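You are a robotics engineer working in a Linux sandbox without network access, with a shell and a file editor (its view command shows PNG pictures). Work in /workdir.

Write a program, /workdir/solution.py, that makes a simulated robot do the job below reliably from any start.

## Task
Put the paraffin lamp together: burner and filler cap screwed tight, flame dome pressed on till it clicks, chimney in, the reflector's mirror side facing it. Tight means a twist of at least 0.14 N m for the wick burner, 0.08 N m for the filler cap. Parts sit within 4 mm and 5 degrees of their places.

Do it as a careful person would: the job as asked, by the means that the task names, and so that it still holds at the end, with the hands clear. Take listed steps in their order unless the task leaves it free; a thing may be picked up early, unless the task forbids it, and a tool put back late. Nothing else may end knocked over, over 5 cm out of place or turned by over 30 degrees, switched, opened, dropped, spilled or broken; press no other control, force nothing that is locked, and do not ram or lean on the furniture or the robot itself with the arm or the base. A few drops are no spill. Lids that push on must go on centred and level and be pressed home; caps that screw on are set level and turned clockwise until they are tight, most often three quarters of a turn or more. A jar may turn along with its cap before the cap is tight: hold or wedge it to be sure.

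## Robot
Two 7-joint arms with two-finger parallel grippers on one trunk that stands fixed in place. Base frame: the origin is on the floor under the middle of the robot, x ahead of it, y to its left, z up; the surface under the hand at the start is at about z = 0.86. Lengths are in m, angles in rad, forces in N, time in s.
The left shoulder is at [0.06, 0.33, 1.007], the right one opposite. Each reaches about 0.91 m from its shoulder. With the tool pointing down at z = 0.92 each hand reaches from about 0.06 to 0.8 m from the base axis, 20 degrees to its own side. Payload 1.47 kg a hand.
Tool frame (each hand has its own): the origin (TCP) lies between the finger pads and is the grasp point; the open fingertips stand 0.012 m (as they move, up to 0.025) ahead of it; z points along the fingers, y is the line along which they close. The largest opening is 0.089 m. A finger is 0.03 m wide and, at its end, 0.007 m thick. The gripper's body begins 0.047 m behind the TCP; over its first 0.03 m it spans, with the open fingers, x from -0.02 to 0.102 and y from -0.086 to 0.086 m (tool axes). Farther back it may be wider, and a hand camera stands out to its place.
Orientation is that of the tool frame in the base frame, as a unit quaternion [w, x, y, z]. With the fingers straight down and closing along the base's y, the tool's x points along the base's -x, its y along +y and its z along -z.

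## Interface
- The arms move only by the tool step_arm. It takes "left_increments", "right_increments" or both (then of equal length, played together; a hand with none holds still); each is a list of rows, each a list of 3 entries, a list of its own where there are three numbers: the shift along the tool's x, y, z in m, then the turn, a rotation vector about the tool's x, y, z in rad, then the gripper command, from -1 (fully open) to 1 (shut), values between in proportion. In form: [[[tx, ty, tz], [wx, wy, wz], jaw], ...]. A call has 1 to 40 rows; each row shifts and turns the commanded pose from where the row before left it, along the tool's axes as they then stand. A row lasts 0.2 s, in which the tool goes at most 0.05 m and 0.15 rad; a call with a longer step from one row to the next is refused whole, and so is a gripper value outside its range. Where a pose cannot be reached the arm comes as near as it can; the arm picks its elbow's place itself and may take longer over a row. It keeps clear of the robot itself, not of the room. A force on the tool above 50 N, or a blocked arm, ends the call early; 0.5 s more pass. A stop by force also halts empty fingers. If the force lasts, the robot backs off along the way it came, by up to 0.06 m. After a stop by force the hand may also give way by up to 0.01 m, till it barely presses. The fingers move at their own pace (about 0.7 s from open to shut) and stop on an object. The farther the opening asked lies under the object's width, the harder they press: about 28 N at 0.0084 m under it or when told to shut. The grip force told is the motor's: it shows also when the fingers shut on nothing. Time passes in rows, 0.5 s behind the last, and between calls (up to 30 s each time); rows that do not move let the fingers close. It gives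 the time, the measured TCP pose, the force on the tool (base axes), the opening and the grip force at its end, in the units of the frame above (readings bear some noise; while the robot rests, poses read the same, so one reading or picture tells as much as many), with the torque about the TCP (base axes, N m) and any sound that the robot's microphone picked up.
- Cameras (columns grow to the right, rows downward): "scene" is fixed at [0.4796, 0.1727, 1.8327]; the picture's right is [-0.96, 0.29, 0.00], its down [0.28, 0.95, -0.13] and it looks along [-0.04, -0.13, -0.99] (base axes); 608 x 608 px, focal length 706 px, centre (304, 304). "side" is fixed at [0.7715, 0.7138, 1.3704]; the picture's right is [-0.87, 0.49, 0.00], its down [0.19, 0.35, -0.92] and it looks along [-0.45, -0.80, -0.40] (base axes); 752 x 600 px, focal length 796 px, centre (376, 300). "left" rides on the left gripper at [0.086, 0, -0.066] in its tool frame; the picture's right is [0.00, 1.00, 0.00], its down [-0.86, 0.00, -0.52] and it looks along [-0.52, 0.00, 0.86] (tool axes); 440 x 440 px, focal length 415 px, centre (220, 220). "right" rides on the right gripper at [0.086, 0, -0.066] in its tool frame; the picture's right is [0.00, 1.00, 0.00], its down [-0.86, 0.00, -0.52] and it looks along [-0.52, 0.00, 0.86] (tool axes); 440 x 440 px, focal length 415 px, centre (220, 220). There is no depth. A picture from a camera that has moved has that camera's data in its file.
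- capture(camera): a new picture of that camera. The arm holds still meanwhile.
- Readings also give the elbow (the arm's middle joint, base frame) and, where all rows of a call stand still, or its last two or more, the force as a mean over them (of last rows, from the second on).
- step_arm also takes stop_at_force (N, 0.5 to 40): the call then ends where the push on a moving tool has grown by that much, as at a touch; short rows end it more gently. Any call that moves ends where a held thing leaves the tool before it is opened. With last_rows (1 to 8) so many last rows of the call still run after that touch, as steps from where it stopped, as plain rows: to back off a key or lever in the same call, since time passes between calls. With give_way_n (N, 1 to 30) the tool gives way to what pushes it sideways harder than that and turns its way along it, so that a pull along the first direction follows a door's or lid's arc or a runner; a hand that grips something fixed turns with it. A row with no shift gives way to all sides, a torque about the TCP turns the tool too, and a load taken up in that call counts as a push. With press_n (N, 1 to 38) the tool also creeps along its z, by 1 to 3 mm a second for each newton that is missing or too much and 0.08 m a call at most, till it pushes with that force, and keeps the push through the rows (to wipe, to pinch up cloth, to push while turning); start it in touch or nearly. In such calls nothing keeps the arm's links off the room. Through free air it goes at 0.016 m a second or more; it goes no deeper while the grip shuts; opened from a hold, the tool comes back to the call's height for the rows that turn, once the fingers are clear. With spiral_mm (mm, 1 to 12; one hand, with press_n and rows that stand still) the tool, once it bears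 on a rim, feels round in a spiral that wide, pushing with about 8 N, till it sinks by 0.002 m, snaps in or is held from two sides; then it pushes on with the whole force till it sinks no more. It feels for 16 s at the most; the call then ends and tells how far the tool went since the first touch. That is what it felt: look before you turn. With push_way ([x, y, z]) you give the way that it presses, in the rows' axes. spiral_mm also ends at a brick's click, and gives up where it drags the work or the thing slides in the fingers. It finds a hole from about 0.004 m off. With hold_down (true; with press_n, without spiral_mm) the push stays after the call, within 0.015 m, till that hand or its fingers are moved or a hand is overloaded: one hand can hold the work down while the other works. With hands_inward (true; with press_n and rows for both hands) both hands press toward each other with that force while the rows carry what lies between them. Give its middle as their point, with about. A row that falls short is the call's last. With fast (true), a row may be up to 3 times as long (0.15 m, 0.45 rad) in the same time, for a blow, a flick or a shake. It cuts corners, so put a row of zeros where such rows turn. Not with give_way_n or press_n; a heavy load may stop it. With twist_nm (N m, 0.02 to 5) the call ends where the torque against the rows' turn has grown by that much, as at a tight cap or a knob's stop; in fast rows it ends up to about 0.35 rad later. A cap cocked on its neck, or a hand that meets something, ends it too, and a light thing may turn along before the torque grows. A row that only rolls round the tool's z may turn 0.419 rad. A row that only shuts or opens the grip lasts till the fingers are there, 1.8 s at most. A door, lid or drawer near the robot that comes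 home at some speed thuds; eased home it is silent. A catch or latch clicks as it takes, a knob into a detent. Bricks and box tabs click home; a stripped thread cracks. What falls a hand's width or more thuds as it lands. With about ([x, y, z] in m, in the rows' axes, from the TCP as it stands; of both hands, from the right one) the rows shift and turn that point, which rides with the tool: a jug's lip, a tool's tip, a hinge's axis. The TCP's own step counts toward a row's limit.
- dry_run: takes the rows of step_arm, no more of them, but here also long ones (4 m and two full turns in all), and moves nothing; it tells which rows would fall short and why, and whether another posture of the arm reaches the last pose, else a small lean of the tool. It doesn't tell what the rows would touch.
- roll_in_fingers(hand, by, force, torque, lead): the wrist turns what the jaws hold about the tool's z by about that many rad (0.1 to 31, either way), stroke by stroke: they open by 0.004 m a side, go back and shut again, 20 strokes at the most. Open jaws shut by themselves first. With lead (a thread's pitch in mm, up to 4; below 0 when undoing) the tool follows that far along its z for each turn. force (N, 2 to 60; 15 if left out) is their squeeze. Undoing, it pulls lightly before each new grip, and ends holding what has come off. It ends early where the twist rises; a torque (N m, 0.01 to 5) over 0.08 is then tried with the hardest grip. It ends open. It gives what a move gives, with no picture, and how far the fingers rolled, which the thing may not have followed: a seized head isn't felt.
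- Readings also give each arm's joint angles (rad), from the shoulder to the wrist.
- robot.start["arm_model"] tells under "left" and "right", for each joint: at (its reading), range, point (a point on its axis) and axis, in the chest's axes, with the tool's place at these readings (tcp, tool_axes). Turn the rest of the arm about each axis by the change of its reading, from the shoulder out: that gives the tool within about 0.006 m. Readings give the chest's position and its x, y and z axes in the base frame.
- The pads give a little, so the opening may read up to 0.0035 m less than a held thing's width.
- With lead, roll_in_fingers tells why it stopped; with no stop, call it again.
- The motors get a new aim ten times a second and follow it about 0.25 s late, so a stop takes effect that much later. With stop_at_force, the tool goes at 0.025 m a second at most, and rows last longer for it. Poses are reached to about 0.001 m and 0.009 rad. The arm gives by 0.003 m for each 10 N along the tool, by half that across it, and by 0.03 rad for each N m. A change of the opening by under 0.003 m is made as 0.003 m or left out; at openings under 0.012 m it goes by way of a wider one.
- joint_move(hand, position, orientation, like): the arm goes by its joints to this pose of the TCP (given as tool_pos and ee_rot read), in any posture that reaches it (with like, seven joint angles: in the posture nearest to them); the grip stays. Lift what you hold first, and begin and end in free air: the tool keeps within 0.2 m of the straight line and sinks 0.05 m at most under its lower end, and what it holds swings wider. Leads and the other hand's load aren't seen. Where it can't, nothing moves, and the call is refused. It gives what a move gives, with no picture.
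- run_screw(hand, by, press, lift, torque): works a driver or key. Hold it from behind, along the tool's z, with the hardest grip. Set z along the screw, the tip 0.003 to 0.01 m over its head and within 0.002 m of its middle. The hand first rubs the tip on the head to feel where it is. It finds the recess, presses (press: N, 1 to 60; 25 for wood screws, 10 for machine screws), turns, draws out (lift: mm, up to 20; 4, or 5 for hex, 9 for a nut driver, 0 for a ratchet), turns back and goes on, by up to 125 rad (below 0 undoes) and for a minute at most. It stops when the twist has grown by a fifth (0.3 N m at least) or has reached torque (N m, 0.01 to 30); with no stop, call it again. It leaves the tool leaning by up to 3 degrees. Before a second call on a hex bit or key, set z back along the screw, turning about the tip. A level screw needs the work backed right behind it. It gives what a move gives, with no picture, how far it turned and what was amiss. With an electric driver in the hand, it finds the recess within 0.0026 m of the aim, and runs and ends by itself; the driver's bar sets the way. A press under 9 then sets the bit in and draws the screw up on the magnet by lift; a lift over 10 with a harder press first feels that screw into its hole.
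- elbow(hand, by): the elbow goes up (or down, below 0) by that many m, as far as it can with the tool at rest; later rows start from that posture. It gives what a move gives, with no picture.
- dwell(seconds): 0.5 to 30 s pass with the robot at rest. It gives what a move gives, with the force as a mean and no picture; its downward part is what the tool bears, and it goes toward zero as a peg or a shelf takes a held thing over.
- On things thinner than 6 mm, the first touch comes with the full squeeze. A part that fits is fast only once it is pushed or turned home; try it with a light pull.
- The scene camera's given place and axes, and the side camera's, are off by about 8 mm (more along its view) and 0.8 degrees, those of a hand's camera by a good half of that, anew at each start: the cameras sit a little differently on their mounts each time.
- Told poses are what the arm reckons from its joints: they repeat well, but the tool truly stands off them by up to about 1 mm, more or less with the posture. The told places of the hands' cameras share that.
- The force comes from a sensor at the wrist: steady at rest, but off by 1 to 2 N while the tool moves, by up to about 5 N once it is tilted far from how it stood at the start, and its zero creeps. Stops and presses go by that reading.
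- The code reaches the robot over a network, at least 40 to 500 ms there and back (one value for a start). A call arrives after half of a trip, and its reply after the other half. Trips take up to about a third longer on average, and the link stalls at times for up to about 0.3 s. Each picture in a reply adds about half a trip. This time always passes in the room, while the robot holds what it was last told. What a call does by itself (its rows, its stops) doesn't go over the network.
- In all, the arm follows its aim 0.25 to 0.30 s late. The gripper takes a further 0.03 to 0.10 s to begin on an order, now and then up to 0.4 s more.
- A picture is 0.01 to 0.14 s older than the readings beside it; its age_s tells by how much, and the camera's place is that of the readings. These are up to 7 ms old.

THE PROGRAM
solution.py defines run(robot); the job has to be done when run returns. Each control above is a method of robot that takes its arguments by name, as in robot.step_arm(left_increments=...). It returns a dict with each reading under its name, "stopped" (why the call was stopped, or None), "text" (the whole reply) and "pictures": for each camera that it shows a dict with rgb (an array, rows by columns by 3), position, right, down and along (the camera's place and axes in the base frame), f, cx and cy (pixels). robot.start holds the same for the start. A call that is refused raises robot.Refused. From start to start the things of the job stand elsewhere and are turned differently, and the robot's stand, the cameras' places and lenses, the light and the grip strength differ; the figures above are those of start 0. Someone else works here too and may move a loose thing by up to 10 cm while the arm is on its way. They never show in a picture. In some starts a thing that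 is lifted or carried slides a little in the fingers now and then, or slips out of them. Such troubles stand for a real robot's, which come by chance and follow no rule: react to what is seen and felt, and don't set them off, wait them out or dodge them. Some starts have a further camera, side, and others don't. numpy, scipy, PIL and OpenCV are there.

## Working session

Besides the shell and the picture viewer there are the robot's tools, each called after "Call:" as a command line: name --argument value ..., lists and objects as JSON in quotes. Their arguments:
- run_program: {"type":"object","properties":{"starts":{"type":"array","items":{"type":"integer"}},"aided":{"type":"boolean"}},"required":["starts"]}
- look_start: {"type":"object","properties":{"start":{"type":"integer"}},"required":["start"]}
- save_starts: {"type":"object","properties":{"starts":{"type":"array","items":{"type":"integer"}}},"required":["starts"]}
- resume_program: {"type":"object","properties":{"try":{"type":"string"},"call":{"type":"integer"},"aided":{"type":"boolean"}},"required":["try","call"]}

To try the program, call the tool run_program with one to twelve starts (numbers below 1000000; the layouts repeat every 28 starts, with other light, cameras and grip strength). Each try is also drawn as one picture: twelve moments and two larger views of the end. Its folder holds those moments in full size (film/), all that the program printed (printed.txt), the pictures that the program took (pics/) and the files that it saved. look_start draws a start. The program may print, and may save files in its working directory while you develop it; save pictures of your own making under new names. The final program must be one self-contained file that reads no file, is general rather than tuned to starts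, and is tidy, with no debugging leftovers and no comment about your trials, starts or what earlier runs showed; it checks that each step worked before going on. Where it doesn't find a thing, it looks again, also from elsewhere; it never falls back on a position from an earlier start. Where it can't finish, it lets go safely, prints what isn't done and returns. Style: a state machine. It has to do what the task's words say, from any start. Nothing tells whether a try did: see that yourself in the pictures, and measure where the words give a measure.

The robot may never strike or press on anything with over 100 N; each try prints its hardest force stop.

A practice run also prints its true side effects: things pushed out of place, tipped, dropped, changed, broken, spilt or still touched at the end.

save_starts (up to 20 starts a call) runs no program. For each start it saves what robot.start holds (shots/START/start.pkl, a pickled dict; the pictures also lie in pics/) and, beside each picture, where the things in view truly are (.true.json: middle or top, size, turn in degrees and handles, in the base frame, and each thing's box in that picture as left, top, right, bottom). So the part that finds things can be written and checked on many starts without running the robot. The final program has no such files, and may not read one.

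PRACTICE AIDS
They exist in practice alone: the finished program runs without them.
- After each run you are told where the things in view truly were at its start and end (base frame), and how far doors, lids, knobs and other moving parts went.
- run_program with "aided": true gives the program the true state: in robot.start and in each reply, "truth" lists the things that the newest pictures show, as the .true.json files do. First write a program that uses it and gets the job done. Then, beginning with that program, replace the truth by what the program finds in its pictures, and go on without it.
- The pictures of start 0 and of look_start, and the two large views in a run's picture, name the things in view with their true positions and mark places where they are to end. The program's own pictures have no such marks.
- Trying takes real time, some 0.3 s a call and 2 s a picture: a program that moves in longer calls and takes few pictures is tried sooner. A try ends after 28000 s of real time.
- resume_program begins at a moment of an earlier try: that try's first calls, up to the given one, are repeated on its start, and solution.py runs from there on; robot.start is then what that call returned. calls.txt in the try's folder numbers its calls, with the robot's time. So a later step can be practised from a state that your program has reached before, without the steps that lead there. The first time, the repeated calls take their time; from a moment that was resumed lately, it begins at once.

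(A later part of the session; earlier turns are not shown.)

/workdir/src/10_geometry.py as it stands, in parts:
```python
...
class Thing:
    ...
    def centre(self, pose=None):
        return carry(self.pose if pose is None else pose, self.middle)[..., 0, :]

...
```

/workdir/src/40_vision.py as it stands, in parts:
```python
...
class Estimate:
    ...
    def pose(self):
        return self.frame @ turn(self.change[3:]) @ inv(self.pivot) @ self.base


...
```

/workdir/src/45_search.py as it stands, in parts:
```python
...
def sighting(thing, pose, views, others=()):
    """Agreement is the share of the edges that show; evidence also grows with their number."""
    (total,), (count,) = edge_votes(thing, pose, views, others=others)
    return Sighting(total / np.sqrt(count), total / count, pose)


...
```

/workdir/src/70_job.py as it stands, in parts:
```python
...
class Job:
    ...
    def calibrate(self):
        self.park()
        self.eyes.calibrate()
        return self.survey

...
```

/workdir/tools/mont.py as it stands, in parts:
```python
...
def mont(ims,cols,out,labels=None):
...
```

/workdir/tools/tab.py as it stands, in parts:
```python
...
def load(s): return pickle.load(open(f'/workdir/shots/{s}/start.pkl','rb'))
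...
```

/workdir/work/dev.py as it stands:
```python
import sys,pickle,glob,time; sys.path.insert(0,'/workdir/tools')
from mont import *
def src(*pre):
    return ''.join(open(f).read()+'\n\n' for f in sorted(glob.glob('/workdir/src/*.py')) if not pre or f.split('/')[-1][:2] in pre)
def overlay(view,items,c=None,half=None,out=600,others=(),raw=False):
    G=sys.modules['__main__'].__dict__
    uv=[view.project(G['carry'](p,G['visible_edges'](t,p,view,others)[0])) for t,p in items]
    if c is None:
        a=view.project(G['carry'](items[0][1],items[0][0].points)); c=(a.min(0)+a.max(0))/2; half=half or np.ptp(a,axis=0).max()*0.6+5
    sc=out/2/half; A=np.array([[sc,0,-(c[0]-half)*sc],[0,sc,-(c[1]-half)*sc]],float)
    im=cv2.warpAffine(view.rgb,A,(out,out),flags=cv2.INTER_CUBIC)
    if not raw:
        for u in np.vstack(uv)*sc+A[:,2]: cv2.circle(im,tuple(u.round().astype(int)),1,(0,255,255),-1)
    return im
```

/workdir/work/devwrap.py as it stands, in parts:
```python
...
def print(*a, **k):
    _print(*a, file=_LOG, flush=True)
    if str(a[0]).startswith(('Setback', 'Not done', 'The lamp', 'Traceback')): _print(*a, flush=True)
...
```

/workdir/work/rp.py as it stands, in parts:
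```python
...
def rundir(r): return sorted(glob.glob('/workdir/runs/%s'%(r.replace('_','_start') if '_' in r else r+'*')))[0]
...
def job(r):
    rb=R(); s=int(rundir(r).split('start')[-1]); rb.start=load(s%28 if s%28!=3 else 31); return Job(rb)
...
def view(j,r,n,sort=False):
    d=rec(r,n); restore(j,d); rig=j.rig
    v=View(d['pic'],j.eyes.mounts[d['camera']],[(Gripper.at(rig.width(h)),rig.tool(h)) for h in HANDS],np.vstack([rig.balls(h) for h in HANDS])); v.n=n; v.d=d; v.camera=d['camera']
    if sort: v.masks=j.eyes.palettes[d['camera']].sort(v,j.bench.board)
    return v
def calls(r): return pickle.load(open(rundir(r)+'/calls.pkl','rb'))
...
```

Call:
run_program --starts '[13,18,21,27,31,9]' --aided true

```text
start 13: the program ran to its end; ended at 844 s after 434 calls; force stops 0; side effects: none; picture: runs/016_start13/film.png
truly, at the start (base frame, m): lamp chimney middle [0.594, 0.374, 0.887], turned -176.0 degrees; lamp reflector middle [0.645, 0.18, 0.95], turned -90.0 degrees; filler cap middle [0.685, 0.213, 0.881], turned 158.0 degrees; wick burner middle [0.462, -0.119, 0.898], turned -115.0 degrees; flame dome middle [0.656, -0.258, 0.875], turned -126.0 degrees; lamp tank middle [0.547, 0.025, 0.913], turned -90.0 degrees; lamp board middle [0.572, 0.025, 0.88], turned -90.0 degrees; wiping cloth middle [0.543, -0.433, 0.863], its own corners [[0.465, -0.349, 0.866], [0.46, -0.506, 0.863], [0.617, -0.514, 0.865], [0.622, -0.356, 0.863]], 100% lying open
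truly, at the end (base frame, m): lamp chimney middle [0.549, 0.025, 1.04], turned 150.0 degrees; lamp reflector middle [0.604, 0.024, 1.004], turned -90.0 degrees; filler cap middle [0.548, -0.033, 0.936], turned -41.0 degrees; wick burner middle [0.547, 0.023, 0.954], turned -46.0 degrees; flame dome middle [0.549, 0.025, 0.973], turned 78.0 degrees
truly, parts that move: nut cracker lever turns from -75 (shut) to 4 (open) degrees: -75 at the start, -75 to -75 on the way, -75 at the end; filter tap turns from 0 (shut) to 90 (open) degrees: 0 at the start, 0 to 0 on the way, 0 at the end; soda maker head turns from 0 (shut) to 80 (open) degrees: 80 at the start, 80 to 80 on the way, 80 at the end; pressing cup slides from 0 (shut) to 82 (open) mm: -0 at the start, -0 to -0 on the way, -0 at the end; gas button slides from 0 (shut) to 5 (open) mm: -0 at the start, -0 to -0 on the way, -0 at the end
Setback: no clear way for the right arm.
Setback: no clear way for the right arm.
The lamp is together.

start 18: the program ran to its end; ended at 510 s after 260 calls; force stops 7, the hardest at 269 N; side effects: none; picture: runs/016_start18/film.png
truly, at the start (base frame, m): lamp chimney middle [0.829, 0.314, 0.889], turned -81.0 degrees; lamp reflector middle [0.645, 0.23, 0.95], turned -90.0 degrees; filler cap middle [0.438, -0.091, 0.874], turned 0.0 degrees; wick burner middle [0.622, -0.184, 0.889], turned 176.0 degrees; flame dome middle [0.446, -0.15, 0.881], turned 66.0 degrees; coffee caddy middle [0.615, 0.62, 0.903], turned -90.0 degrees; lamp tank middle [0.547, 0.075, 0.913], turned -90.0 degrees
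truly, at the end (base frame, m): lamp chimney middle [0.829, 0.314, 0.889], turned -81.0 degrees; lamp reflector middle [0.603, 0.074, 1.004], turned -90.0 degrees; filler cap middle [0.548, 0.016, 0.936], turned 150.0 degrees; wick burner middle [0.622, -0.184, 0.889], turned 176.0 degrees; flame dome middle [0.446, -0.15, 0.88], turned 65.0 degrees
truly, parts that move: nut cracker lever turns from -75 (shut) to 4 (open) degrees: -75 at the start, -75 to -75 on the way, -75 at the end; filter tap turns from 0 (shut) to 90 (open) degrees: 0 at the start, 0 to 0 on the way, 0 at the end; pressing cup slides from 0 (shut) to 82 (open) mm: -0 at the start, -0 to -0 on the way, -0 at the end; soda maker head turns from 0 (shut) to 80 (open) degrees: 80 at the start, 80 to 80 on the way, 80 at the end; gas button slides from 0 (shut) to 5 (open) mm: -0 at the start, -0 to -0 on the way, -0 at the end
Setback: the left arm was stopped: stopped (left hand): the force on the tool passed its limit at 148 N (the readings are from after the stop); the commanded pose is now the measured one.
Setback: the left arm was stopped: stopped (left hand): the force on the tool passed its limit at 111 N (the readings are from after the stop); the commanded pose is now the measured one.
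Setback: the left arm was stopped: stopped (left hand): the force on the tool passed its limit at 102 N (the readings are from after the stop); the commanded pose is now the measured one.
Setback: the left arm was stopped: stopped (left hand): the force on the tool passed its limit at 103 N (the readings are from after the stop); the commanded pose is now the measured one.
Setback: the left arm was stopped: stopped (left hand): the force on the tool passed its limit at 269 N (the readings are from after the stop); the commanded pose is now the measured one.
Setback: the left arm was stopped: stopped (left hand): the force on the tool passed its limit at 89 N (the readings are from after the stop); the commanded pose is now the measured one.
Setback: the left arm was stopped: stopped (left hand): the force on the tool passed its limit at 88 N (the readings are from after the stop); the commanded pose is now the measured one.
Setback: the filler cap has been moved.
Not done: wick burner, flame dome, chimney.

start 21: the program ran to its end; ended at 888 s after 466 calls; force stops 0; side effects: none; picture: runs/016_start21/film.png
truly, at the start (base frame, m): lamp chimney middle [0.627, 0.344, 0.887], turned -175.0 degrees; lamp reflector middle [0.695, 0.13, 0.95], turned -90.0 degrees; filler cap middle [0.524, -0.269, 0.869], turned -128.0 degrees; wick burner middle [0.723, -0.279, 0.886], turned -16.0 degrees; flame dome middle [0.571, -0.305, 0.875], turned 116.0 degrees; lamp tank middle [0.597, -0.025, 0.913], turned -90.0 degrees; lamp board middle [0.622, -0.025, 0.88], turned -90.0 degrees
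truly, at the end (base frame, m): lamp chimney middle [0.598, -0.025, 1.04], turned 95.0 degrees; lamp reflector middle [0.653, -0.026, 1.004], turned -91.0 degrees; filler cap middle [0.597, -0.083, 0.936], turned -161.0 degrees; wick burner middle [0.597, -0.027, 0.954], turned -26.0 degrees; flame dome middle [0.598, -0.025, 0.973], turned 123.0 degrees
truly, parts that move: nut cracker lever turns from -75 (shut) to 4 (open) degrees: -75 at the start, -75 to -75 on the way, -75 at the end; pressing cup slides from 0 (shut) to 82 (open) mm: -0 at the start, -0 to -0 on the way, -0 at the end
Setback: the fingers missed the filler cap.
Setback: the right hand did not get through: stopped in row 5 (right hand): the held thing left the tool; the commanded pose is now the measured one.
The lamp is together.

start 27: the program ran to its end; ended at 894 s after 458 calls; force stops 0; side effects: none; picture: runs/016_start27/film.png
truly, at the start (base frame, m): lamp chimney middle [0.529, 0.109, 0.954], turned -166.0 degrees; lamp reflector middle [0.645, 0.13, 0.95], turned -90.0 degrees; filler cap middle [0.685, 0.112, 0.881], turned 66.0 degrees; wick burner middle [0.531, -0.215, 0.898], turned -15.0 degrees; flame dome middle [0.691, -0.225, 0.887], turned -57.0 degrees; coffee caddy middle [0.615, 0.52, 0.903], turned -90.0 degrees; lamp tank middle [0.547, -0.025, 0.913], turned -90.0 degrees; lamp board middle [0.572, -0.025, 0.88], turned -90.0 degrees
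truly, at the end (base frame, m): lamp chimney middle [0.548, -0.024, 1.04], turned 119.0 degrees; lamp reflector middle [0.603, -0.025, 1.004], turned -90.0 degrees; filler cap middle [0.685, 0.112, 0.881], turned 66.0 degrees; wick burner middle [0.547, -0.027, 0.954], turned -17.0 degrees; flame dome middle [0.548, -0.025, 0.973], turned -17.0 degrees
truly, parts that move: nut cracker lever turns from -75 (shut) to 4 (open) degrees: -75 at the start, -75 to -75 on the way, -75 at the end; pressing cup slides from 0 (shut) to 82 (open) mm: -0 at the start, -0 to -0 on the way, -0 at the end; soda maker head turns from 0 (shut) to 80 (open) degrees: 80 at the start, 80 to 80 on the way, 80 at the end; gas button slides from 0 (shut) to 5 (open) mm: -0 at the start, -0 to -0 on the way, -0 at the end; filter tap turns from 0 (shut) to 90 (open) degrees: 0 at the start, 0 to 0 on the way, 0 at the end
Setback: no hand can get at the filler cap.
Setback: no hand can get at the filler cap.
Setback: no hand can get at the filler cap.
Setback: no hand can get at the filler cap.
Setback: no hand can get at the filler cap.
Setback: no hand can get at the filler cap.
Setback: no hand can get at the filler cap.
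Not done: filler cap.

start 31: the program ran to its end; ended at 1161 s after 553 calls; force stops 0; side effects: pecan was pushed out of place; pecan was pushed out of place; cracker was pushed out of place; pecan was pushed out of place; picture: runs/016_start31/film.png
truly, at the start (base frame, m): lamp chimney middle [0.818, -0.021, 0.886], turned 115.0 degrees; lamp reflector middle [0.645, 0.23, 0.95], turned -90.0 degrees; filler cap middle [0.691, -0.062, 0.881], turned 111.0 degrees; wick burner middle [0.545, -0.17, 0.892], turned 141.0 degrees; flame dome middle [0.642, -0.227, 0.877], turned 167.0 degrees; water jug middle [0.632, -0.53, 0.935], turned 60.0 degrees; lamp tank middle [0.547, 0.075, 0.913], turned -90.0 degrees; wiping cloth middle [0.543, -0.383, 0.863], its own corners [[0.465, -0.299, 0.866], [0.46, -0.456, 0.863], [0.617, -0.464, 0.865], [0.622, -0.306, 0.863]], 100% lying open; lamp board middle [0.572, 0.075, 0.88], turned -90.0 degrees
truly, at the end (base frame, m): lamp chimney middle [0.822, -0.035, 0.889], turned 102.0 degrees; lamp reflector middle [0.725, -0.004, 0.951], turned -123.0 degrees; filler cap middle [0.526, -0.126, 0.936], turned -21.0 degrees; wick burner middle [0.557, -0.077, 0.954], turned -133.0 degrees; flame dome middle [0.559, -0.078, 0.973], turned -27.0 degrees
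truly, parts that move: nut cracker lever turns from -75 (shut) to 4 (open) degrees: -75 at the start, -75 to -74.9 on the way, -74.9 at the end; filter tap turns from 0 (shut) to 90 (open) degrees: 0 at the start, 0 to 0 on the way, 0 at the end; soda maker head turns from 0 (shut) to 80 (open) degrees: 80 at the start, 80 to 80 on the way, 80 at the end
Setback: the flame dome cannot be set down as it is held.
Setback: the flame dome cannot be set down as it is held.
Setback: no hand can get at the chimney.
Setback: the tank is not where it was.
Setback: the tank is not where it was.
Setback: the tank is not where it was.
Setback: the tank is not where it was.
Setback: the tank is not where it was.
Setback: the tank is not where it was.
Setback: the tank is not where it was.
Setback: the tank is not where it was.
Setback: the tank is not where it was.
Setback: the tank is not where it was.
Setback: the tank is not where it was.
Setback: the tank is not where it was.
Setback: the tank is not where it was.
Not done: chimney, reflector.

start 9: the program ran to its end; ended at 1287 s after 596 calls; force stops 0; side effects: none; picture: runs/016_start9/film.png
truly, at the start (base frame, m): lamp chimney middle [0.46, 0.382, 0.887], turned 2.0 degrees; lamp reflector middle [0.645, 0.18, 0.95], turned -90.0 degrees; filler cap middle [0.623, -0.242, 0.869], turned -83.0 degrees; wick burner middle [0.484, -0.154, 0.898], turned -99.0 degrees; flame dome middle [0.682, -0.179, 0.887], turned 2.0 degrees; lamp tank middle [0.547, 0.025, 0.913], turned -90.0 degrees; water jug middle [0.632, -0.58, 0.935], turned 60.0 degrees; lamp board middle [0.572, 0.025, 0.88], turned -90.0 degrees; wiping cloth middle [0.543, -0.433, 0.863], its own corners [[0.465,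 -0.349, 0.866], [0.46, -0.506, 0.863], [0.617, -0.514, 0.865], [0.622, -0.356, 0.863]], 100% lying open
truly, at the end (base frame, m): lamp chimney middle [0.46, 0.382, 0.887], turned 2.0 degrees; lamp reflector middle [0.601, 0.025, 1.004], turned -92.0 degrees; filler cap middle [0.544, -0.031, 0.936], turned 130.0 degrees; wick burner middle [0.543, 0.027, 0.954], turned -86.0 degrees; flame dome middle [0.682, -0.178, 0.887], turned 2.0 degrees
truly, parts that move: nut cracker lever turns from -75 (shut) to 4 (open) degrees: -75 at the start, -75 to -75 on the way, -75 at the end; filter tap turns from 0 (shut) to 90 (open) degrees: 0 at the start, 0 to 0 on the way, 0 at the end; soda maker head turns from 0 (shut) to 80 (open) degrees: 80 at the start, 80 to 80 on the way, 80 at the end; gas button slides from 0 (shut) to 5 (open) mm: -0 at the start, -0 to -0 on the way, -0 at the end
Setback: the wick burner does not sit right.
Setback: the wick burner does not sit right.
Setback: the wick burner does not sit right.
Setback: the wick burner does not sit right.
Setback: the wick burner does not sit right.
Setback: the wick burner does not sit right.
Setback: the wick burner does not sit right.
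Not done: wick burner, flame dome, chimney.
```

```bash
cd /workdir; cut -c1-210 runs/016_start18/log.txt | head -50
```

```text
   0.0 CALIBRATE None #0 (1 s real)
  66.9   tank at [0.5478 0.0747 0.9124] tilt 0.0 | err [ 0.8 -0.3 -0.6] tt 0 yaw -0.31
  66.9   mount left [-2.2  4.3  0.2  3.2 10.6  4.7]
  66.9   mount right [-2.9  1.1  3.3  0.4 -1.6  1.1]
  66.9   mount scene [-1.3 -5.8  7.3  2.4 -6.2 -7.8]
  66.9 SURVEY None #38 (88 s real)
  91.2    #45 joint_move stop: stopped (left hand): the force on the tool passed its limit at 148 N (the readings are from after the stop); the commanded pose is now the measured one heard: None
Setback: the left arm was stopped: stopped (left hand): the force on the tool passed its limit at 148 N (the readings are from after the stop); the commanded pose is now the measured one.
  91.2 RECOVER wick burner #45 (112 s real)
  91.2 SURVEY wick burner #45 (112 s real)
 107.2    #53 joint_move stop: stopped (left hand): the force on the tool passed its limit at 111 N (the readings are from after the stop); the commanded pose is now the measured one heard: None
Setback: the left arm was stopped: stopped (left hand): the force on the tool passed its limit at 111 N (the readings are from after the stop); the commanded pose is now the measured one.
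 107.2 RECOVER wick burner #53 (131 s real)
 107.2 SURVEY wick burner #53 (131 s real)
 124.9    #62 joint_move stop: stopped (left hand): the force on the tool passed its limit at 102 N (the readings are from after the stop); the commanded pose is now the measured one heard: None
Setback: the left arm was stopped: stopped (left hand): the force on the tool passed its limit at 102 N (the readings are from after the stop); the commanded pose is now the measured one.
 124.9 RECOVER wick burner #62 (155 s real)
 124.9 SURVEY wick burner #62 (155 s real)
 143.6    #71 joint_move stop: stopped (left hand): the force on the tool passed its limit at 103 N (the readings are from after the stop); the commanded pose is now the measured one heard: None
Setback: the left arm was stopped: stopped (left hand): the force on the tool passed its limit at 103 N (the readings are from after the stop); the commanded pose is now the measured one.
 143.6 RECOVER wick burner #71 (179 s real)
 143.6 SURVEY wick burner #71 (179 s real)
 160.6    #79 joint_move stop: stopped (left hand): the force on the tool passed its limit at 269 N (the readings are from after the stop); the commanded pose is now the measured one heard: None
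Setback: the left arm was stopped: stopped (left hand): the force on the tool passed its limit at 269 N (the readings are from after the stop); the commanded pose is now the measured one.
 160.6 RECOVER wick burner #79 (199 s real)
 160.6 SURVEY wick burner #79 (199 s real)
 178.3    #87 joint_move stop: stopped (left hand): the force on the tool passed its limit at 89 N (the readings are from after the stop); the commanded pose is now the measured one heard: None
Setback: the left arm was stopped: stopped (left hand): the force on the tool passed its limit at 89 N (the readings are from after the stop); the commanded pose is now the measured one.
 178.3 RECOVER wick burner #87 (218 s real)
 178.3 SURVEY wick burner #87 (218 s real)
 199.2    #95 joint_move stop: stopped (left hand): the force on the tool passed its limit at 88 N (the readings are from after the stop); the commanded pose is now the measured one heard: None
Setback: the left arm was stopped: stopped (left hand): the force on the tool passed its limit at 88 N (the readings are from after the stop); the commanded pose is now the measured one.
 199.2 RECOVER wick burner #95 (241 s real)
 199.2 SURVEY wick burner #95 (241 s real)
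 221.4   shows reflector True [(105, 0.66), (109, 0.59)] at [0.6458 0.2292 0.9506] tilt 1.9 | err [ 0.8 -0.8  0.6] tt 2
 234.8   shows filler cap True [(113, 0.34), (117, 0.35)] at [ 0.6164 -0.171   0.8741] tilt 154.1 | err [178.4 -80.   -0.9] tt 30
 234.8 CHOOSE filler cap #117 (284 s real)
 234.8   plan ('right', 6.8, 'tool tilt 8', 'lean 150', 0.0266, array([0.33, 0.07, 0.87]))
 234.8 PICK filler cap #117 (286 s real)
 248.2   confirm #123 None at [ 0.6164 -0.171   0.8741] tilt 154.1 | err [178.4 -80.   -0.9] tt 30
Setback: the filler cap has been moved.
 248.2 RECOVER filler cap #123 (298 s real)
 248.2 SURVEY filler cap #123 (298 s real)
 272.7   shows filler cap False [(134, 0.22), (138, 0.42)] at [ 0.6266 -0.1734  0.8749] tilt 93.8 | err [188.6 -82.4  -0.1] tt 30
 277.5   shows filler cap False [(134, 0.17), (138, 0.13), (142, 0.58)] at [ 0.6237 -0.1777  0.8727] tilt 81.0 | err [185.7 -86.7  -2.3] tt 30
 286.4   shows filler cap False [(134, 0.14), (138, 0.06), (142, 0.43), (147, 0.09)] at [ 0.6236 -0.1781  0.873 ] tilt 86.5 | err [185.6 -87.1  -2. ] tt 30
 286.4   rejected filler cap #147 at [ 0.6275 -0.1744  0.8746] tilt 153.5 | err [189.5 -83.4  -0.4] tt 30
 298.4   shows filler cap True [(150, 0.71), (154, 0.58)] at [ 0.4392 -0.0917  0.8743] tilt 30.1 | err [ 1.2 -0.7 -0.7] tt 30
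 298.4 CHOOSE filler cap #154 (357 s real)
 298.4   plan ('right', 1.9, 'tool tilt 15', 'lean 45', 0.0266, None)
```

View /workdir/runs/016_start18/film.png

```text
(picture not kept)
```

```bash
cd /workdir/work && cat > t10.py <<'EOF'
from rp import *
r=sys.argv[1]; a,b=int(sys.argv[2]),int(sys.argv[3])
for n,k,arg,o in calls(r):
    if a<=n<=b:
        h=arg.get('hand') or ('left' if 'left_increments' in arg else 'right')
        print(n,k[:5],h[0],np.round(arg.get('position',[]),3),'pos',np.round(o[h+'_tool_pos'],3),'q',np.round(o[h+'_joint angles'],2),'F',o[h+'_wrist_force'],'w',o[h+'_gripper_width'],(o['stopped'] or '')[:20])
EOF
python t10.py 016_18 42 46; python t10.py 016_18 51 53;python t10.py 016_18 77 79; ls ../runs/016_start18/film
```

```text
43 joint l [0.402 0.645 1.288] pos [0.403 0.645 1.288] q [-0.78 -0.32  0.34  1.78 -0.81  1.31  0.18] F [-0.2, -1.0, -0.2] w 0.0888 
44 joint l [0.685 0.292 1.22 ] pos [0.684 0.293 1.221] q [-0.5  -0.1   0.63  1.92 -1.6   0.51  0.34] F [-0.7, -0.5, -0.5] w 0.0888 
45 joint l [0.703 0.257 0.998] pos [0.708 0.277 1.074] q [-0.66  0.16  0.81  1.96 -1.72  0.41  0.49] F [-0.8, -0.9, -0.9] w 0.0888 stopped (left hand):
46 joint l [0.728 0.33  1.207] pos [0.727 0.332 1.209] q [-0.69  0.07  0.74  1.8  -1.67  0.41  0.61] F [-0.8, -0.8, -0.4] w 0.0888 
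51 joint l [0.369 0.58  1.364] pos [0.369 0.58  1.365] q [-0.9  -0.38  0.47  1.53 -0.64  1.56 -0.07] F [-0.1, -0.6, -0.2] w 0.0888 
52 joint l [0.594 0.324 1.496] pos [0.594 0.324 1.495] q [-0.8  -0.21  0.97  1.42 -1.28  1.02 -0.17] F [0.0, -0.7, -0.4] w 0.0888 
53 joint l [0.703 0.257 0.998] pos [0.725 0.284 1.074] q [-0.71  0.24  0.87  1.9  -1.73  0.44  0.49] F [-1.0, -0.3, 0.1] w 0.0888 stopped (left hand):
77 joint l [0.372 0.487 1.255] pos [0.372 0.488 1.254] q [-0.8  -0.42  0.54  1.7  -0.43  1.74  0.14] F [0.0, -0.7, -0.5] w 0.0796 
78 joint l [0.533 0.217 1.248] pos [0.532 0.217 1.248] q [-0.64 -0.3   1.12  1.75 -0.84  1.38  0.24] F [-0.6, -0.8, -0.3] w 0.0796 
79 joint l [0.703 0.257 0.998] pos [0.71 0.27 1.07] q [-0.71  0.2   0.92  1.94 -1.62  0.54  0.52] F [-0.6, -1.1, 0.1] w 0.0796 stopped (left hand):
00_0s.png
01_22s.png
02_51s.png
03_95s.png
04_114s.png
05_141s.png
06_168s.png
07_205s.png
08_257s.png
09_362s.png
10_435s.png
11_510s.png
```

```bash
cd /workdir && cut -c1-200 runs/016_start9/log.txt | sed -n 6,42p; echo; cut -c1-200 runs/016_start31/log.txt | grep -n "" | sed -n '6,200p' | grep -v "stop: T\|twists\|SURVEY\|RECOVER" | cut -c1-190 | head -90
```

```text
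  76.3 SURVEY None #39 (91 s real)
 106.8   shows chimney False [(46, 0.24), (50, 0.34)] at [0.4655 0.3876 0.8847] tilt 98.7 | err [ 5.5  5.6 -2.3] tt 96
 111.8   shows chimney False [(46, 0.23), (50, 0.34), (53, 0.29)] at [0.4648 0.3871 0.8848] tilt 98.2 | err [ 4.8  5.1 -2.2] tt 96
 118.2   shows chimney False [(46, 0.22), (50, 0.34), (53, 0.28), (56, 0.21)] at [0.4652 0.387  0.8853] tilt 98.5 | err [ 5.2  5.  -1.7] tt 96
 118.2   rejected chimney #56 at [0.4656 0.3862 0.8881] tilt 94.0 | err [5.6 4.2 1.1] tt 96
 136.4   rejected chimney #65 at [ 0.8756 -0.1619  0.8857] tilt 90.6 | err [ 415.6 -543.9   -1.3] tt 96
 147.7   rejected chimney #71 at [ 0.4866 -0.1246  0.9425] tilt 0.0 | err [  26.6 -506.6   55.5] tt 96
 160.2   shows reflector True [(74, 0.43), (77, 0.66)] at [0.6454 0.1813 0.9506] tilt 1.6 | err [0.4 1.3 0.6] tt 2
 181.3   shows wick burner True [(81, 0.5), (85, 0.45)] at [ 0.4858 -0.1524  0.8983] tilt 0.3 | err [1.8 1.6 0.3] tt 0
 196.1   shows flame dome False [(89, 0.46), (92, 0.31)] at [ 0.6859 -0.1868  0.8782] tilt 158.0 | err [ 3.9 -7.8 -8.8] tt 0
 213.8   shows flame dome True [(89, 0.39), (92, 0.29), (100, 0.38)] at [ 0.6852 -0.1815  0.8766] tilt 179.7 | err [  3.2  -2.5 -10.4] tt 0
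 228.8   shows filler cap True [(103, 0.64), (107, 0.59)] at [ 0.6241 -0.2418  0.8677] tilt 179.5 | err [ 1.1  0.2 -1.3] tt 180
 228.8 CHOOSE wick burner #107 (265 s real)
 228.8   plan ('left', 0.8, 'tool tilt 0', 'lean 0', 0.0576, None)
 228.8 PICK wick burner #107 (267 s real)
 247.5   confirm #115 [ 5.6 -3.7  1.5] at [ 0.4858 -0.1524  0.8983] tilt 0.3 | err [1.8 1.6 0.3] tt 0
 255.1   hold left 0.0571 part in tool [ 0.  -0.  47.4] [-0. -0. -1.]
 256.7 CARRY wick burner #119 (295 s real)
 260.2 ALIGN wick burner #121 (300 s real)
 280.4   measure 0.37 [(123, 0.28), (128, 0.5), (134, 0.45)] misfit [ 3.7 50.9  0.8] at [0.552  0.0256 1.0041] tilt 0.8 | err [ 4.  -0.4  0.1] tt 0 | tank  err [ 1.2 -0.5 -0.7] tt 0
 299.0   measure 0.42 [(123, 0.32), (128, 0.5), (134, 0.46), (139, 0.51)] misfit [ 4.2 50.8  0.9] at [0.5521 0.0249 1.004 ] tilt 0.9 | err [ 4.1 -1.1 -0. ] tt 0 | tank  err [ 1.  -0.8 -0.7] tt 0
 320.6   measure 0.4 [(123, 0.23), (128, 0.51), (134, 0.46), (139, 0.51), (143, 0.51)] misfit [ 4.2 50.8  0.6] at [0.5519 0.0253 1.004 ] tilt 0.6 | err [ 3.9 -0.7 -0. ] tt 0 | tank  err [ 0.9 -0.7 -0.
 320.6   hold left 0.0571 part in tool [ 2.6  1.5 46.9] [-0.005 -0.01  -1.   ]
 320.6 LOWER wick burner #143 (424 s real)
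 342.9    #145 step_arm stop: TOUCH heard: None
 342.9 RELEASE wick burner #145 (453 s real)
 342.9   height 0.6 [-0.3  0.   0.3]
 346.1 FASTEN wick burner #147 (456 s real)
 346.1 SCREW wick burner #147 (456 s real)
 346.1   stroke ('left', 4.6)
 422.7    #166 step_arm stop: TWIST heard: None
 440.9   twists [0.18, 0.19, 0.2, 0.2, 0.22, 0.23, 0.13, 0.24, 0.26, 0.27, 0.26, 0.26, 0.26, 0.27, 0.41, 0.03]
 442.6 CHECK wick burner #184 (607 s real)
 455.6   measure 0.64 [(188, 0.64), (192, 0.62)] misfit [ 5.6 -2.4  0.3] at [0.5432 0.0253 0.9508] tilt 0.3 | err [ 1.2 -0.7 -3.2] tt 0 | tank  err [-5.1 -4.9 -0.7] tt 0
Setback: the wick burner does not sit right.
 455.6 RECOVER wick burner #192 (626 s real)
 455.6 SURVEY wick burner #192 (626 s real)

7: 110.2   shows chimney True [(48, 0.48), (52, 0.7)] at [ 0.8179 -0.0208  0.8868] tilt 96.2 | err [-0.1  0.2  0.8] tt 96
8: 128.5   rejected reflector #60 at [0.6484 0.2294 0.9504] tilt 0.0 | err [-65.6  29.4   0.4] tt 2
9: 139.6   rejected reflector #66 at [0.47   0.0547 0.9336] tilt 84.7 | err [-244.  -145.3  -16.4] tt 2
10: 160.4   shows reflector False [(70, 0.24), (74, 0.22)] at [0.5235 0.162  0.8682] tilt 90.9 | err [-190.5  -38.   -81.8] tt 2
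11: 167.4   rejected reflector #77 at [0.5381 0.1515 0.9336] tilt 92.4 | err [-175.9  -48.5  -16.4] tt 2
12: 173.8   rejected reflector #80 at [0.5866 0.0169 0.8794] tilt 90.6 | err [-127.4 -183.1  -70.6] tt 2
13: 189.1   shows wick burner True [(84, 0.64), (88, 0.72)] at [ 0.5446 -0.1757  0.8911] tilt 19.7 | err [-1.4 -2.7 -1.9] tt 20
14: 201.2   shows flame dome True [(91, 0.46), (94, 0.48)] at [ 0.6422 -0.2277  0.8751] tilt 89.4 | err [ 0.2 -0.7 -1.9] tt 90
15: 206.4   rejected filler cap #97 at [ 0.6909 -0.063   0.881 ] tilt 180.0 | err [-17.1  33.    0. ] tt 0
16: 219.8   shows filler cap False [(101, 0.58), (105, 0.2)] at [ 0.4795 -0.3072  0.8761] tilt 83.6 | err [-228.5 -211.2   -4.9] tt 0
17: 227.4   shows filler cap False [(101, 0.58), (105, 0.2), (109, 0.12)] at [ 0.4798 -0.3076  0.8753] tilt 83.6 | err [-228.2 -211.6   -5.7] tt 0
18: 233.2   shows filler cap False [(101, 0.58), (105, 0.2), (109, 0.12), (113, 0.16)] at [ 0.4791 -0.3078  0.8739] tilt 83.5 | err [-228.9 -211.8   -7.1] tt 0
19: 233.2   rejected filler cap #113 at [ 0.4802 -0.3076  0.8735] tilt 84.1 | err [-227.8 -211.6   -7.5] tt 0
20: 243.4   shows filler cap False [(117, 0.58), (120, 0.06)] at [ 0.6323 -0.3341  0.8713] tilt 89.3 | err [ -75.7 -238.1   -9.7] tt 0
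21: 248.7   shows filler cap False [(117, 0.58), (120, 0.18), (123, 0.16)] at [ 0.6132 -0.3183  0.8715] tilt 91.5 | err [ -94.8 -222.3   -9.5] tt 0
22: 262.7   shows filler cap False [(117, 0.58), (120, 0.18), (123, 0.17), (130, 0.07)] at [ 0.6134 -0.3184  0.8715] tilt 91.5 | err [ -94.6 -222.4   -9.5] tt 0
23: 262.7   rejected filler cap #130 at [ 0.6136 -0.3198  0.8732] tilt 87.4 | err [ -94.4 -223.8   -7.8] tt 0
24: 262.7 CHOOSE wick burner #130 (322 s real)
25: 262.7   plan ('right', 0.9, 'tool tilt 10', 'lean 15', 0.0576, None)
26: 262.7 PICK wick burner #130 (324 s real)
27: 270.2   confirm #134 [-0.9  0.7  0.6] at [ 0.5446 -0.1757  0.8911] tilt 19.7 | err [-1.4 -2.7 -1.9] tt 20
28: 277.0   hold right 0.0569 part in tool [16.5 -0.  48.1] [-0.259 -0.    -0.966]
29: 278.6 CARRY wick burner #138 (342 s real)
30: 282.3 ALIGN wick burner #140 (348 s real)
31: 295.1   measure 0.59 [(142, 0.58), (146, 0.61), (149, 0.58)] misfit [43.1 52.2  0.3] at [0.5471 0.074  1.0054] tilt 0.3 | err [ 2.1 -1.   0.4] tt 0 | tank  err [-0.6  0.8 -0.7] tt 0
32: 295.1   hold right 0.0569 part in tool [16.8 -0.3 47.3] [-0.253  0.004 -0.967]
33: 295.1 CARRY wick burner #149 (382 s real)
34: 311.4 ALIGN wick burner #151 (403 s real)
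35: 323.4   measure 0.61 [(153, 0.6), (156, 0.7), (159, 0.49)] misfit [ 0.2 51.7  0. ] at [0.5895 0.0644 1.0049] tilt 0.0 | err [ 2.5 -0.6 -0.1] tt 0 | tank  err [-0.5  0.3 -0.7] tt 0
36: 323.4   hold right 0.0569 part in tool [16.7 -0.2 47.5] [-0.251  0.003 -0.968]
37: 323.4 LOWER wick burner #159 (431 s real)
39: 338.4 RELEASE wick burner #161 (452 s real)
40: 338.4   height 0.2 [ 0.3 -0.5  0.2]
41: 341.6 FASTEN wick burner #163 (455 s real)
42: 341.6 SCREW wick burner #163 (455 s real)
43: 341.6   stroke ('left', 4.6)
46: 437.4 CHECK wick burner #200 (611 s real)
47: 450.0   measure 0.66 [(204, 0.72), (208, 0.59)] misfit [0.2 1.3 0.1] at [0.5909 0.0639 0.9545] tilt 0.1 | err [ 2.9 -1.1  0.5] tt 0 | tank  err [ 1.   0.1 -0.7] tt 0
49: 482.0   shows reflector False [(217, 0.5), (223, 0.07)] at [0.5045 0.0656 0.8763] tilt 90.1 | err [-209.5 -134.4  -73.7] tt 2
50: 489.6   shows reflector False [(217, 0.33), (223, 0.18), (226, 0.23)] at [0.501  0.0651 0.8799] tilt 88.8 | err [-213.  -134.9  -70.1] tt 2
51: 501.4   shows reflector False [(217, 0.15), (223, 0.21), (226, 0.44), (230, 0.4)] at [0.5013 0.0635 0.8793] tilt 91.1 | err [-212.7 -136.5  -70.7] tt 2
52: 501.4   rejected reflector #230 at [0.5116 0.0474 0.9332] tilt 89.2 | err [-202.4 -152.6  -16.8] tt 2
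53: 511.1   rejected reflector #233 at [ 0.6135 -0.0064  0.8789] tilt 91.6 | err [-100.5 -206.4  -71.1] tt 2
54: 517.1   rejected reflector #236 at [0.6554 0.0632 0.9333] tilt 90.5 | err [ -58.6 -136.8  -16.7] tt 2
55: 523.0   rejected reflector #239 at [0.9758 0.2043 0.8672] tilt 93.4 | err [261.8   4.3 -82.8] tt 2
56: 535.6   shows filler cap True [(243, 0.62), (247, 0.71)] at [ 0.7081 -0.0964  0.8805] tilt 1.2 | err [ 0.1 -0.4 -0.5] tt 0
57: 535.6 CHOOSE filler cap #247 (728 s real)
58: 535.6   plan ('left', 1.9, 'tool tilt 31', 'lean 30', 0.0266, None)
59: 535.6 PICK filler cap #247 (729 s real)
60: 549.0   confirm #253 [ 1.7  0.2 -0.2] at [ 0.7081 -0.0964  0.8805] tilt 1.2 | err [ 0.1 -0.4 -0.5] tt 0
61: 554.9   hold left 0.0265 part in tool [15.   0.  28.8] [-0.5    0.    -0.866]
62: 556.7 CARRY filler cap #257 (751 s real)
63: 556.7    REFUSED joint_move it found no way there; nothing moved
64: 565.4 ALIGN filler cap #260 (767 s real)
65: 582.4   measure 0.5 [(262, 0.52), (266, 0.41), (270, 0.42)] misfit [ 0.4 51.5  0.2] at [0.5797 0.0049 0.9872] tilt 0.2 | err [-0.3 -2.1  0.2] tt 1 | tank  err [-0.2 -1.7 -0.7] tt 0
66: 582.4   hold left 0.0265 part in tool [12.4 -0.7 28.8] [-0.501  0.    -0.866]
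67: 582.4 LOWER filler cap #270 (800 s real)
69: 591.2 RELEASE filler cap #272 (813 s real)
70: 591.2   height 3.1 [ 0.8 -0.3  0.8]
71: 594.5 FASTEN filler cap #274 (816 s real)
72: 594.5 SCREW filler cap #274 (816 s real)
73: 594.5   stroke ('right', 0.95)
76: 734.2 CHECK filler cap #337 (1042 s real)
77: 747.4   measure 0.57 [(341, 0.52), (345, 0.56)] misfit [0.3 0.7 0.1] at [0.5801 0.0068 0.9364] tilt 0.1 | err [ 0.1 -0.2  0.4] tt 0 | tank  err [-0.4 -0.4 -0.7] tt 0
79: 765.8   rejected reflector #354 at [0.7148 0.2413 0.867 ] tilt 94.5 | err [ -3.2  44.3 -83. ] tt 2
80: 765.8 CHOOSE flame dome #354 (1076 s real)
81: 765.8   plan ('right', 3.9, 'tool tilt 14', 'lean 75', 0.033, None)
82: 765.8 PICK flame dome #354 (1077 s real)
83: 783.1   confirm #362 [-1.2 -0.9  0.5] at [ 0.6422 -0.2277  0.8751] tilt 89.4 | err [ 0.2 -0.7 -1.9] tt 90
84: 790.4   hold right 0.032 part in tool [-28.2   0.   23.7] [ 0.966 -0.    -0.259]
85: 792.0 CARRY flame dome #366 (1104 s real)
86: 799.4 ALIGN flame dome #369 (1117 s real)
87: 815.7   measure 0.62 [(371, 0.57), (374, 0.7), (379, 0.47)] misfit [41.9 48.4  0.2] at [0.5908 0.0628 1.0211] tilt 0.2 | err [-0.2 -0.2  0.1] tt 1 | tank  err [-0.1 -0.3 -0.7] tt 0
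88: 815.7   hold right 0.032 part in tool [-27.2  -0.1  22.6] [ 0.966  0.004 -0.257]
89: 815.7 CARRY flame dome #379 (1149 s real)
90:Setback: the flame dome cannot be set down as it is held.
92: 815.7 CARRY flame dome #379 (1149 s real)
93: 835.2 LOWER flame dome #384 (1178 s real)
95: 840.3 RELEASE flame dome #386 (1186 s real)
96: 840.3   height -1.1 [-0.2  0.1  0.8]
97: 858.7   shows flame dome True [(392, 0.62), (396, 0.66)] at [0.379  0.0996 0.8749] tilt 89.8 | err [-0.  -0.4 -1.1] tt 90
99: 884.9   shows reflector False [(404, 0.11), (408, 0.44)] at [0.5086 0.0991 0.8765] tilt 93.7 | err [-202.4 -154.9  -74.5] tt 3
100: 894.4   shows reflector False [(404, 0.25), (408, 0.38), (412, 0.49)] at [0.5077 0.1027 0.8767] tilt 101.0 | err [-203.3 -151.3  -74.3] tt 3
101: 906.4   shows reflector False [(404, 0.13), (408, 0.41), (412, 0.49), (417, 0.17)] at [0.5079 0.101  0.8758] tilt 95.5 | err [-203.1 -153.   -75.2] tt 3
102: 906.4   rejected reflector #417 at [0.5153 0.0815 0.9332] tilt 88.8 | err [-195.7 -172.5  -17.8] tt 3
103: 913.3   rejected reflector #420 at [0.6243 0.0231 0.9333] tilt 92.1 | err [ -86.7 -230.9  -17.7] tt 3
104: 919.0   rejected reflector #423 at [0.6766 0.1123 0.9334] tilt 91.6 | err [ -34.4 -141.7  -17.6] tt 3
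105: 937.4   shows reflector False [(427, 0.34), (431, 0.13)] at [0.7531 0.2825 0.8682] tilt 91.5 | err [ 50.1  17.5 -81.8] tt 2
106: 943.6   rejected reflector #434 at [0.7506 0.2662 0.8661] tilt 83.2 | err [ 36.6   2.2 -83.9] tt 2
107: 943.6 CHOOSE flame dome #434 (1304 s real)
```

```bash
cd /workdir && for r in 015_start9 016_start9; do (cat runs/$r/log.txt 2>/dev/null || cat runs/$r/printed.txt) | sed -n 2,5p; done; for s in 13 21 27 31; do sed -n 2,5p runs/016_start$s/log.txt; done; cd work; ls ../runs/016_start9/views | head -12 | tr '\n' ' '; cat > t11.py <<'EOF'
from rp import *
r=sys.argv[1]; last=None
for f in sorted(glob.glob(rundir(r)+'/views/*.pkl')):
    d=pickle.load(open(f,'rb')); T=d['truth']
    s=[(k[5:9],np.round(T[k]['centre'],3).tolist(),T[k].get('turn')) for k in ('lamp tank','lamp board','lamp reflector') if k in T]
    if s!=last: print(d['n'],d['camera'],d['state'],s)
    last=s
EOF
python t11.py 016_31 | head -20
```

```text
  67.7   tank at [0.5494 0.0261 0.9123] tilt 0.0 | err [ 2.4  1.1 -0.7] tt 0 yaw 0.04
  67.7   mount left [  1.1   3.3   8.3  -3.7   2.4 -11.3]
  67.7   mount right [ 1.5  2.9  1.4 -1.1  4.2 -3.4]
  67.7   mount scene [ -3.2 -11.   -3.7  15.3  -4.8  -8.2]
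  76.3   tank at [0.5504 0.0272 0.9123] tilt 0.0 | err [ 3.4  2.2 -0.7] tt 0 yaw -0.65
  76.3   mount left [ 2.4  2.9  2.9 -3.4  1.7 -2.9]
  76.3   mount right [ 2.6  2.6  1.4 -0.9 -0.6  5.7]
  76.3   mount scene [-3.8 -8.9 -3.9 14.8 -3.8  1.5]
  67.6   tank at [0.5471 0.0243 0.9124] tilt 0.0 | err [ 0.1 -0.7 -0.7] tt 0 yaw -0.23
  67.6   mount left [ 0.2 -1.  -0.4  1.   5.4  3.8]
  67.6   mount right [-0.2 -1.3  6.4 -3.2  1.4  2.5]
  67.6   mount scene [ -2.9  -0.4 -14.   -8.    6.    2.4]
  65.5   tank at [ 0.5971 -0.025   0.9124] tilt 0.0 | err [ 0.1 -0.  -0.6] tt 0 yaw -0.06
  65.5   mount left [ 2.8 -1.9 -6.3  4.3 -9.6  5.9]
  65.5   mount right [-4.5 -0.1 -2.7 -4.   3.3 -1.1]
  65.5   mount scene [-1.9 -2.3 -0.1 10.1 11.5 -2.7]
  69.2   tank at [ 0.5471 -0.0259  0.9123] tilt 0.0 | err [ 0.1 -0.9 -0.7] tt 0 yaw -0.32
  69.2   mount left [-3.2  3.8 -3.7 -2.6 -2.7  3. ]
  69.2   mount right [ 1.2 -0.3 -2.2  7.8 -6.   7.4]
  69.2   mount scene [ 9.7 -7.   7.4 -3.4  4.  -7.7]
  74.9   tank at [0.5474 0.0744 0.9123] tilt 0.0 | err [ 0.4 -0.6 -0.7] tt 0 yaw 0.00
  74.9   mount left [-0.7  1.3 -7.7 -6.2  1.7  0.5]
  74.9   mount right [ -0.9  -5.7 -10.9   0.2   4.8  -2.3]
  74.9   mount scene [-2.2  1.7 14.3  9.3 15.9 -2.8]
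0005.pkl 0006.pkl 0007.pkl 0011.pkl 0015.pkl 0018.pkl 0022.pkl 0028.pkl 0032.pkl 0035.pkl 0039.pkl 0043.pkl 5 scene calibrate [('refl', [0.645, 0.23, 0.95], None)]
11 left calibrate [('tank', [0.547, 0.075, 0.913], None), ('boar', [0.572, 0.075, 0.88], None), ('refl', [0.645, 0.23, 0.95], None)]
56 left survey [('tank', [0.547, 0.075, 0.913], None), ('boar', [0.572, 0.075, 0.88], None), ('refl', [0.645, 0.229, 0.95], None)]
60 left survey [('tank', [0.59, 0.064, 0.913], None), ('boar', [0.615, 0.06, 0.88], None), ('refl', [0.714, 0.2, 0.95], None)]
341 right check [('tank', [0.591, 0.064, 0.913], None), ('boar', [0.615, 0.06, 0.88], None), ('refl', [0.714, 0.2, 0.95], None)]
354 left survey [('tank', [0.593, 0.063, 0.913], None), ('boar', [0.617, 0.058, 0.88], None), ('refl', [0.718, 0.197, 0.95], None)]
362 right pick [('tank', [0.599, 0.104, 0.913], None), ('boar', [0.623, 0.103, 0.88], None), ('refl', [0.711, 0.254, 0.951], None)]
427 left survey [('tank', [0.595, 0.115, 0.913], None), ('boar', [0.619, 0.115, 0.88], None), ('refl', [0.708, 0.262, 0.951], None)]
431 left survey [('tank', [0.595, 0.115, 0.913], None), ('boar', [0.619, 0.115, 0.88], None), ('refl', [0.703, 0.265, 0.95], None)]
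434 left survey [('tank', [0.602, 0.117, 0.913], None), ('boar', [0.626, 0.116, 0.88], None), ('refl', [0.714, 0.264, 0.95], None)]
513 left survey [('tank', [0.602, 0.117, 0.913], None), ('boar', [0.626, 0.116, 0.88], None), ('refl', [0.714, 0.263, 0.95], None)]
521 left choose [('tank', [0.601, 0.011, 0.913], None), ('boar', [0.623, 0.003, 0.88], None), ('refl', [0.757, 0.108, 0.951], None)]
524 left choose [('tank', [0.559, -0.078, 0.913], None), ('boar', [0.579, -0.09, 0.88], None), ('refl', [0.725, -0.004, 0.951], None)]
```

```bash
cd /workdir/work && python t11.py 016_9 | cut -c1-150 | head -8; cat > t12.py <<'EOF'
from rp import *
def calviews(r):
    out=[]
    for f in sorted(glob.glob(rundir(r)+'/views/*.pkl')):
        d=pickle.load(open(f,'rb'))
        if d['state']!='calibrate': break
        out.append(d['n'])
    return out
def recal(r,j=None):
    j=j or job(r); N=calviews(r); V=[view(j,r,n) for n in N]; it=iter(V)
    j.eyes.look=lambda *a,**k: next(it); j.eyes.visit=lambda *a,**k: next(it)
    j.eyes.calibrate(); return j,V
if __name__=='__main__':
    r=sys.argv[1]; j,V=recal(r); b=j.bench; T=V[-1].d['truth']
    print('err',((b.tank.centre()-T['lamp tank']['centre'])*1000).round(1),(b.board.pose[:3,3]-b.tank.pose[:3,3])*1000)
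    V=[V[0]]+V[3:]
    for v in V: print(v.n,v.camera,'ag %.2f %.2f'%(sighting(b.tank,b.tank.pose,[v]).agreement,sighting(b.board,b.board.pose,[v],[b.tank]).agreement),(v.slack.change*1000).round(1),'f',round(v.focal), v.d['pic'].get('age_s'))
    mont([overlay(v,[(t,t.pose) for t in (b.tank,b.board)],np.array(v.rgb.shape[:2])/2,v.rgb.shape[0]/2,out=520,others=[b.tank]) for v in V[1:7]],3,'m.png',[v.n for v in V[1:7]])
EOF
python t12.py 016_9
```

```text
5 scene calibrate [('refl', [0.645, 0.18, 0.95], None)]
11 left calibrate [('tank', [0.547, 0.025, 0.913], None), ('boar', [0.572, 0.025, 0.88], None), ('refl', [0.645, 0.18, 0.95], None)]
188 left check [('tank', [0.544, 0.027, 0.913], None), ('boar', [0.572, 0.025, 0.88], None), ('refl', [0.645, 0.18, 0.95], None)]
283 left check [('tank', [0.545, 0.027, 0.913], None), ('boar', [0.572, 0.025, 0.88], None), ('refl', [0.645, 0.18, 0.95], None)]
332 left check [('tank', [0.545, 0.027, 0.913], None), ('boar', [0.572, 0.026, 0.88], None), ('refl', [0.645, 0.18, 0.95], None)]
551 right check [('tank', [0.546, 0.027, 0.913], None), ('boar', [0.573, 0.026, 0.88], None), ('refl', [0.646, 0.181, 0.95], None)]
572 left align [('tank', [0.546, 0.027, 0.913], None), ('boar', [0.573, 0.026, 0.88], None), ('refl', [0.603, 0.025, 1.044], None)]
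591 left check [('tank', [0.546, 0.027, 0.913], None), ('boar', [0.573, 0.026, 0.88], None), ('refl', [0.601, 0.025, 1.004], None)]
err [ 3.4  2.2 -0.7] [24.9026  0.0562  0.    ]
5 scene ag 0.71 0.74 [-0.  -0.1  0.  -0.3  0.1 -0. ] f 658 0.108
11 left ag 0.65 0.55 [ 1.6 -5.  -5.7  4.7 -3.4  1.5] f 415 0.127
15 left ag 0.25 0.45 [-2.5 -3.3  4.6 -3.4 -3.3 -1.7] f 415 0.121
18 left ag 0.73 0.76 [-0.3  3.  -8.5  2.2 -3.3 -2.8] f 415 0.114
22 left ag 0.32 0.27 [-8.2  1.7  5.7  2.9 -7.2  3.7] f 415 0.107
28 right ag 0.62 0.59 [ 2.7  1.8  0.7  0.3 -0.8 -0.6] f 415 0.104
32 right ag 0.59 0.56 [ 3.   1.3  0.2 -2.7 -2.4  2.1] f 415 0.115
35 right ag 0.66 0.68 [ 2.   0.7  0.6  0.5 -2.  -1. ] f 415 0.134
39 right ag 0.62 0.60 [ 1.9  0.2  0.6 -0.5 -0.  -2.5] f 415 0.113
```

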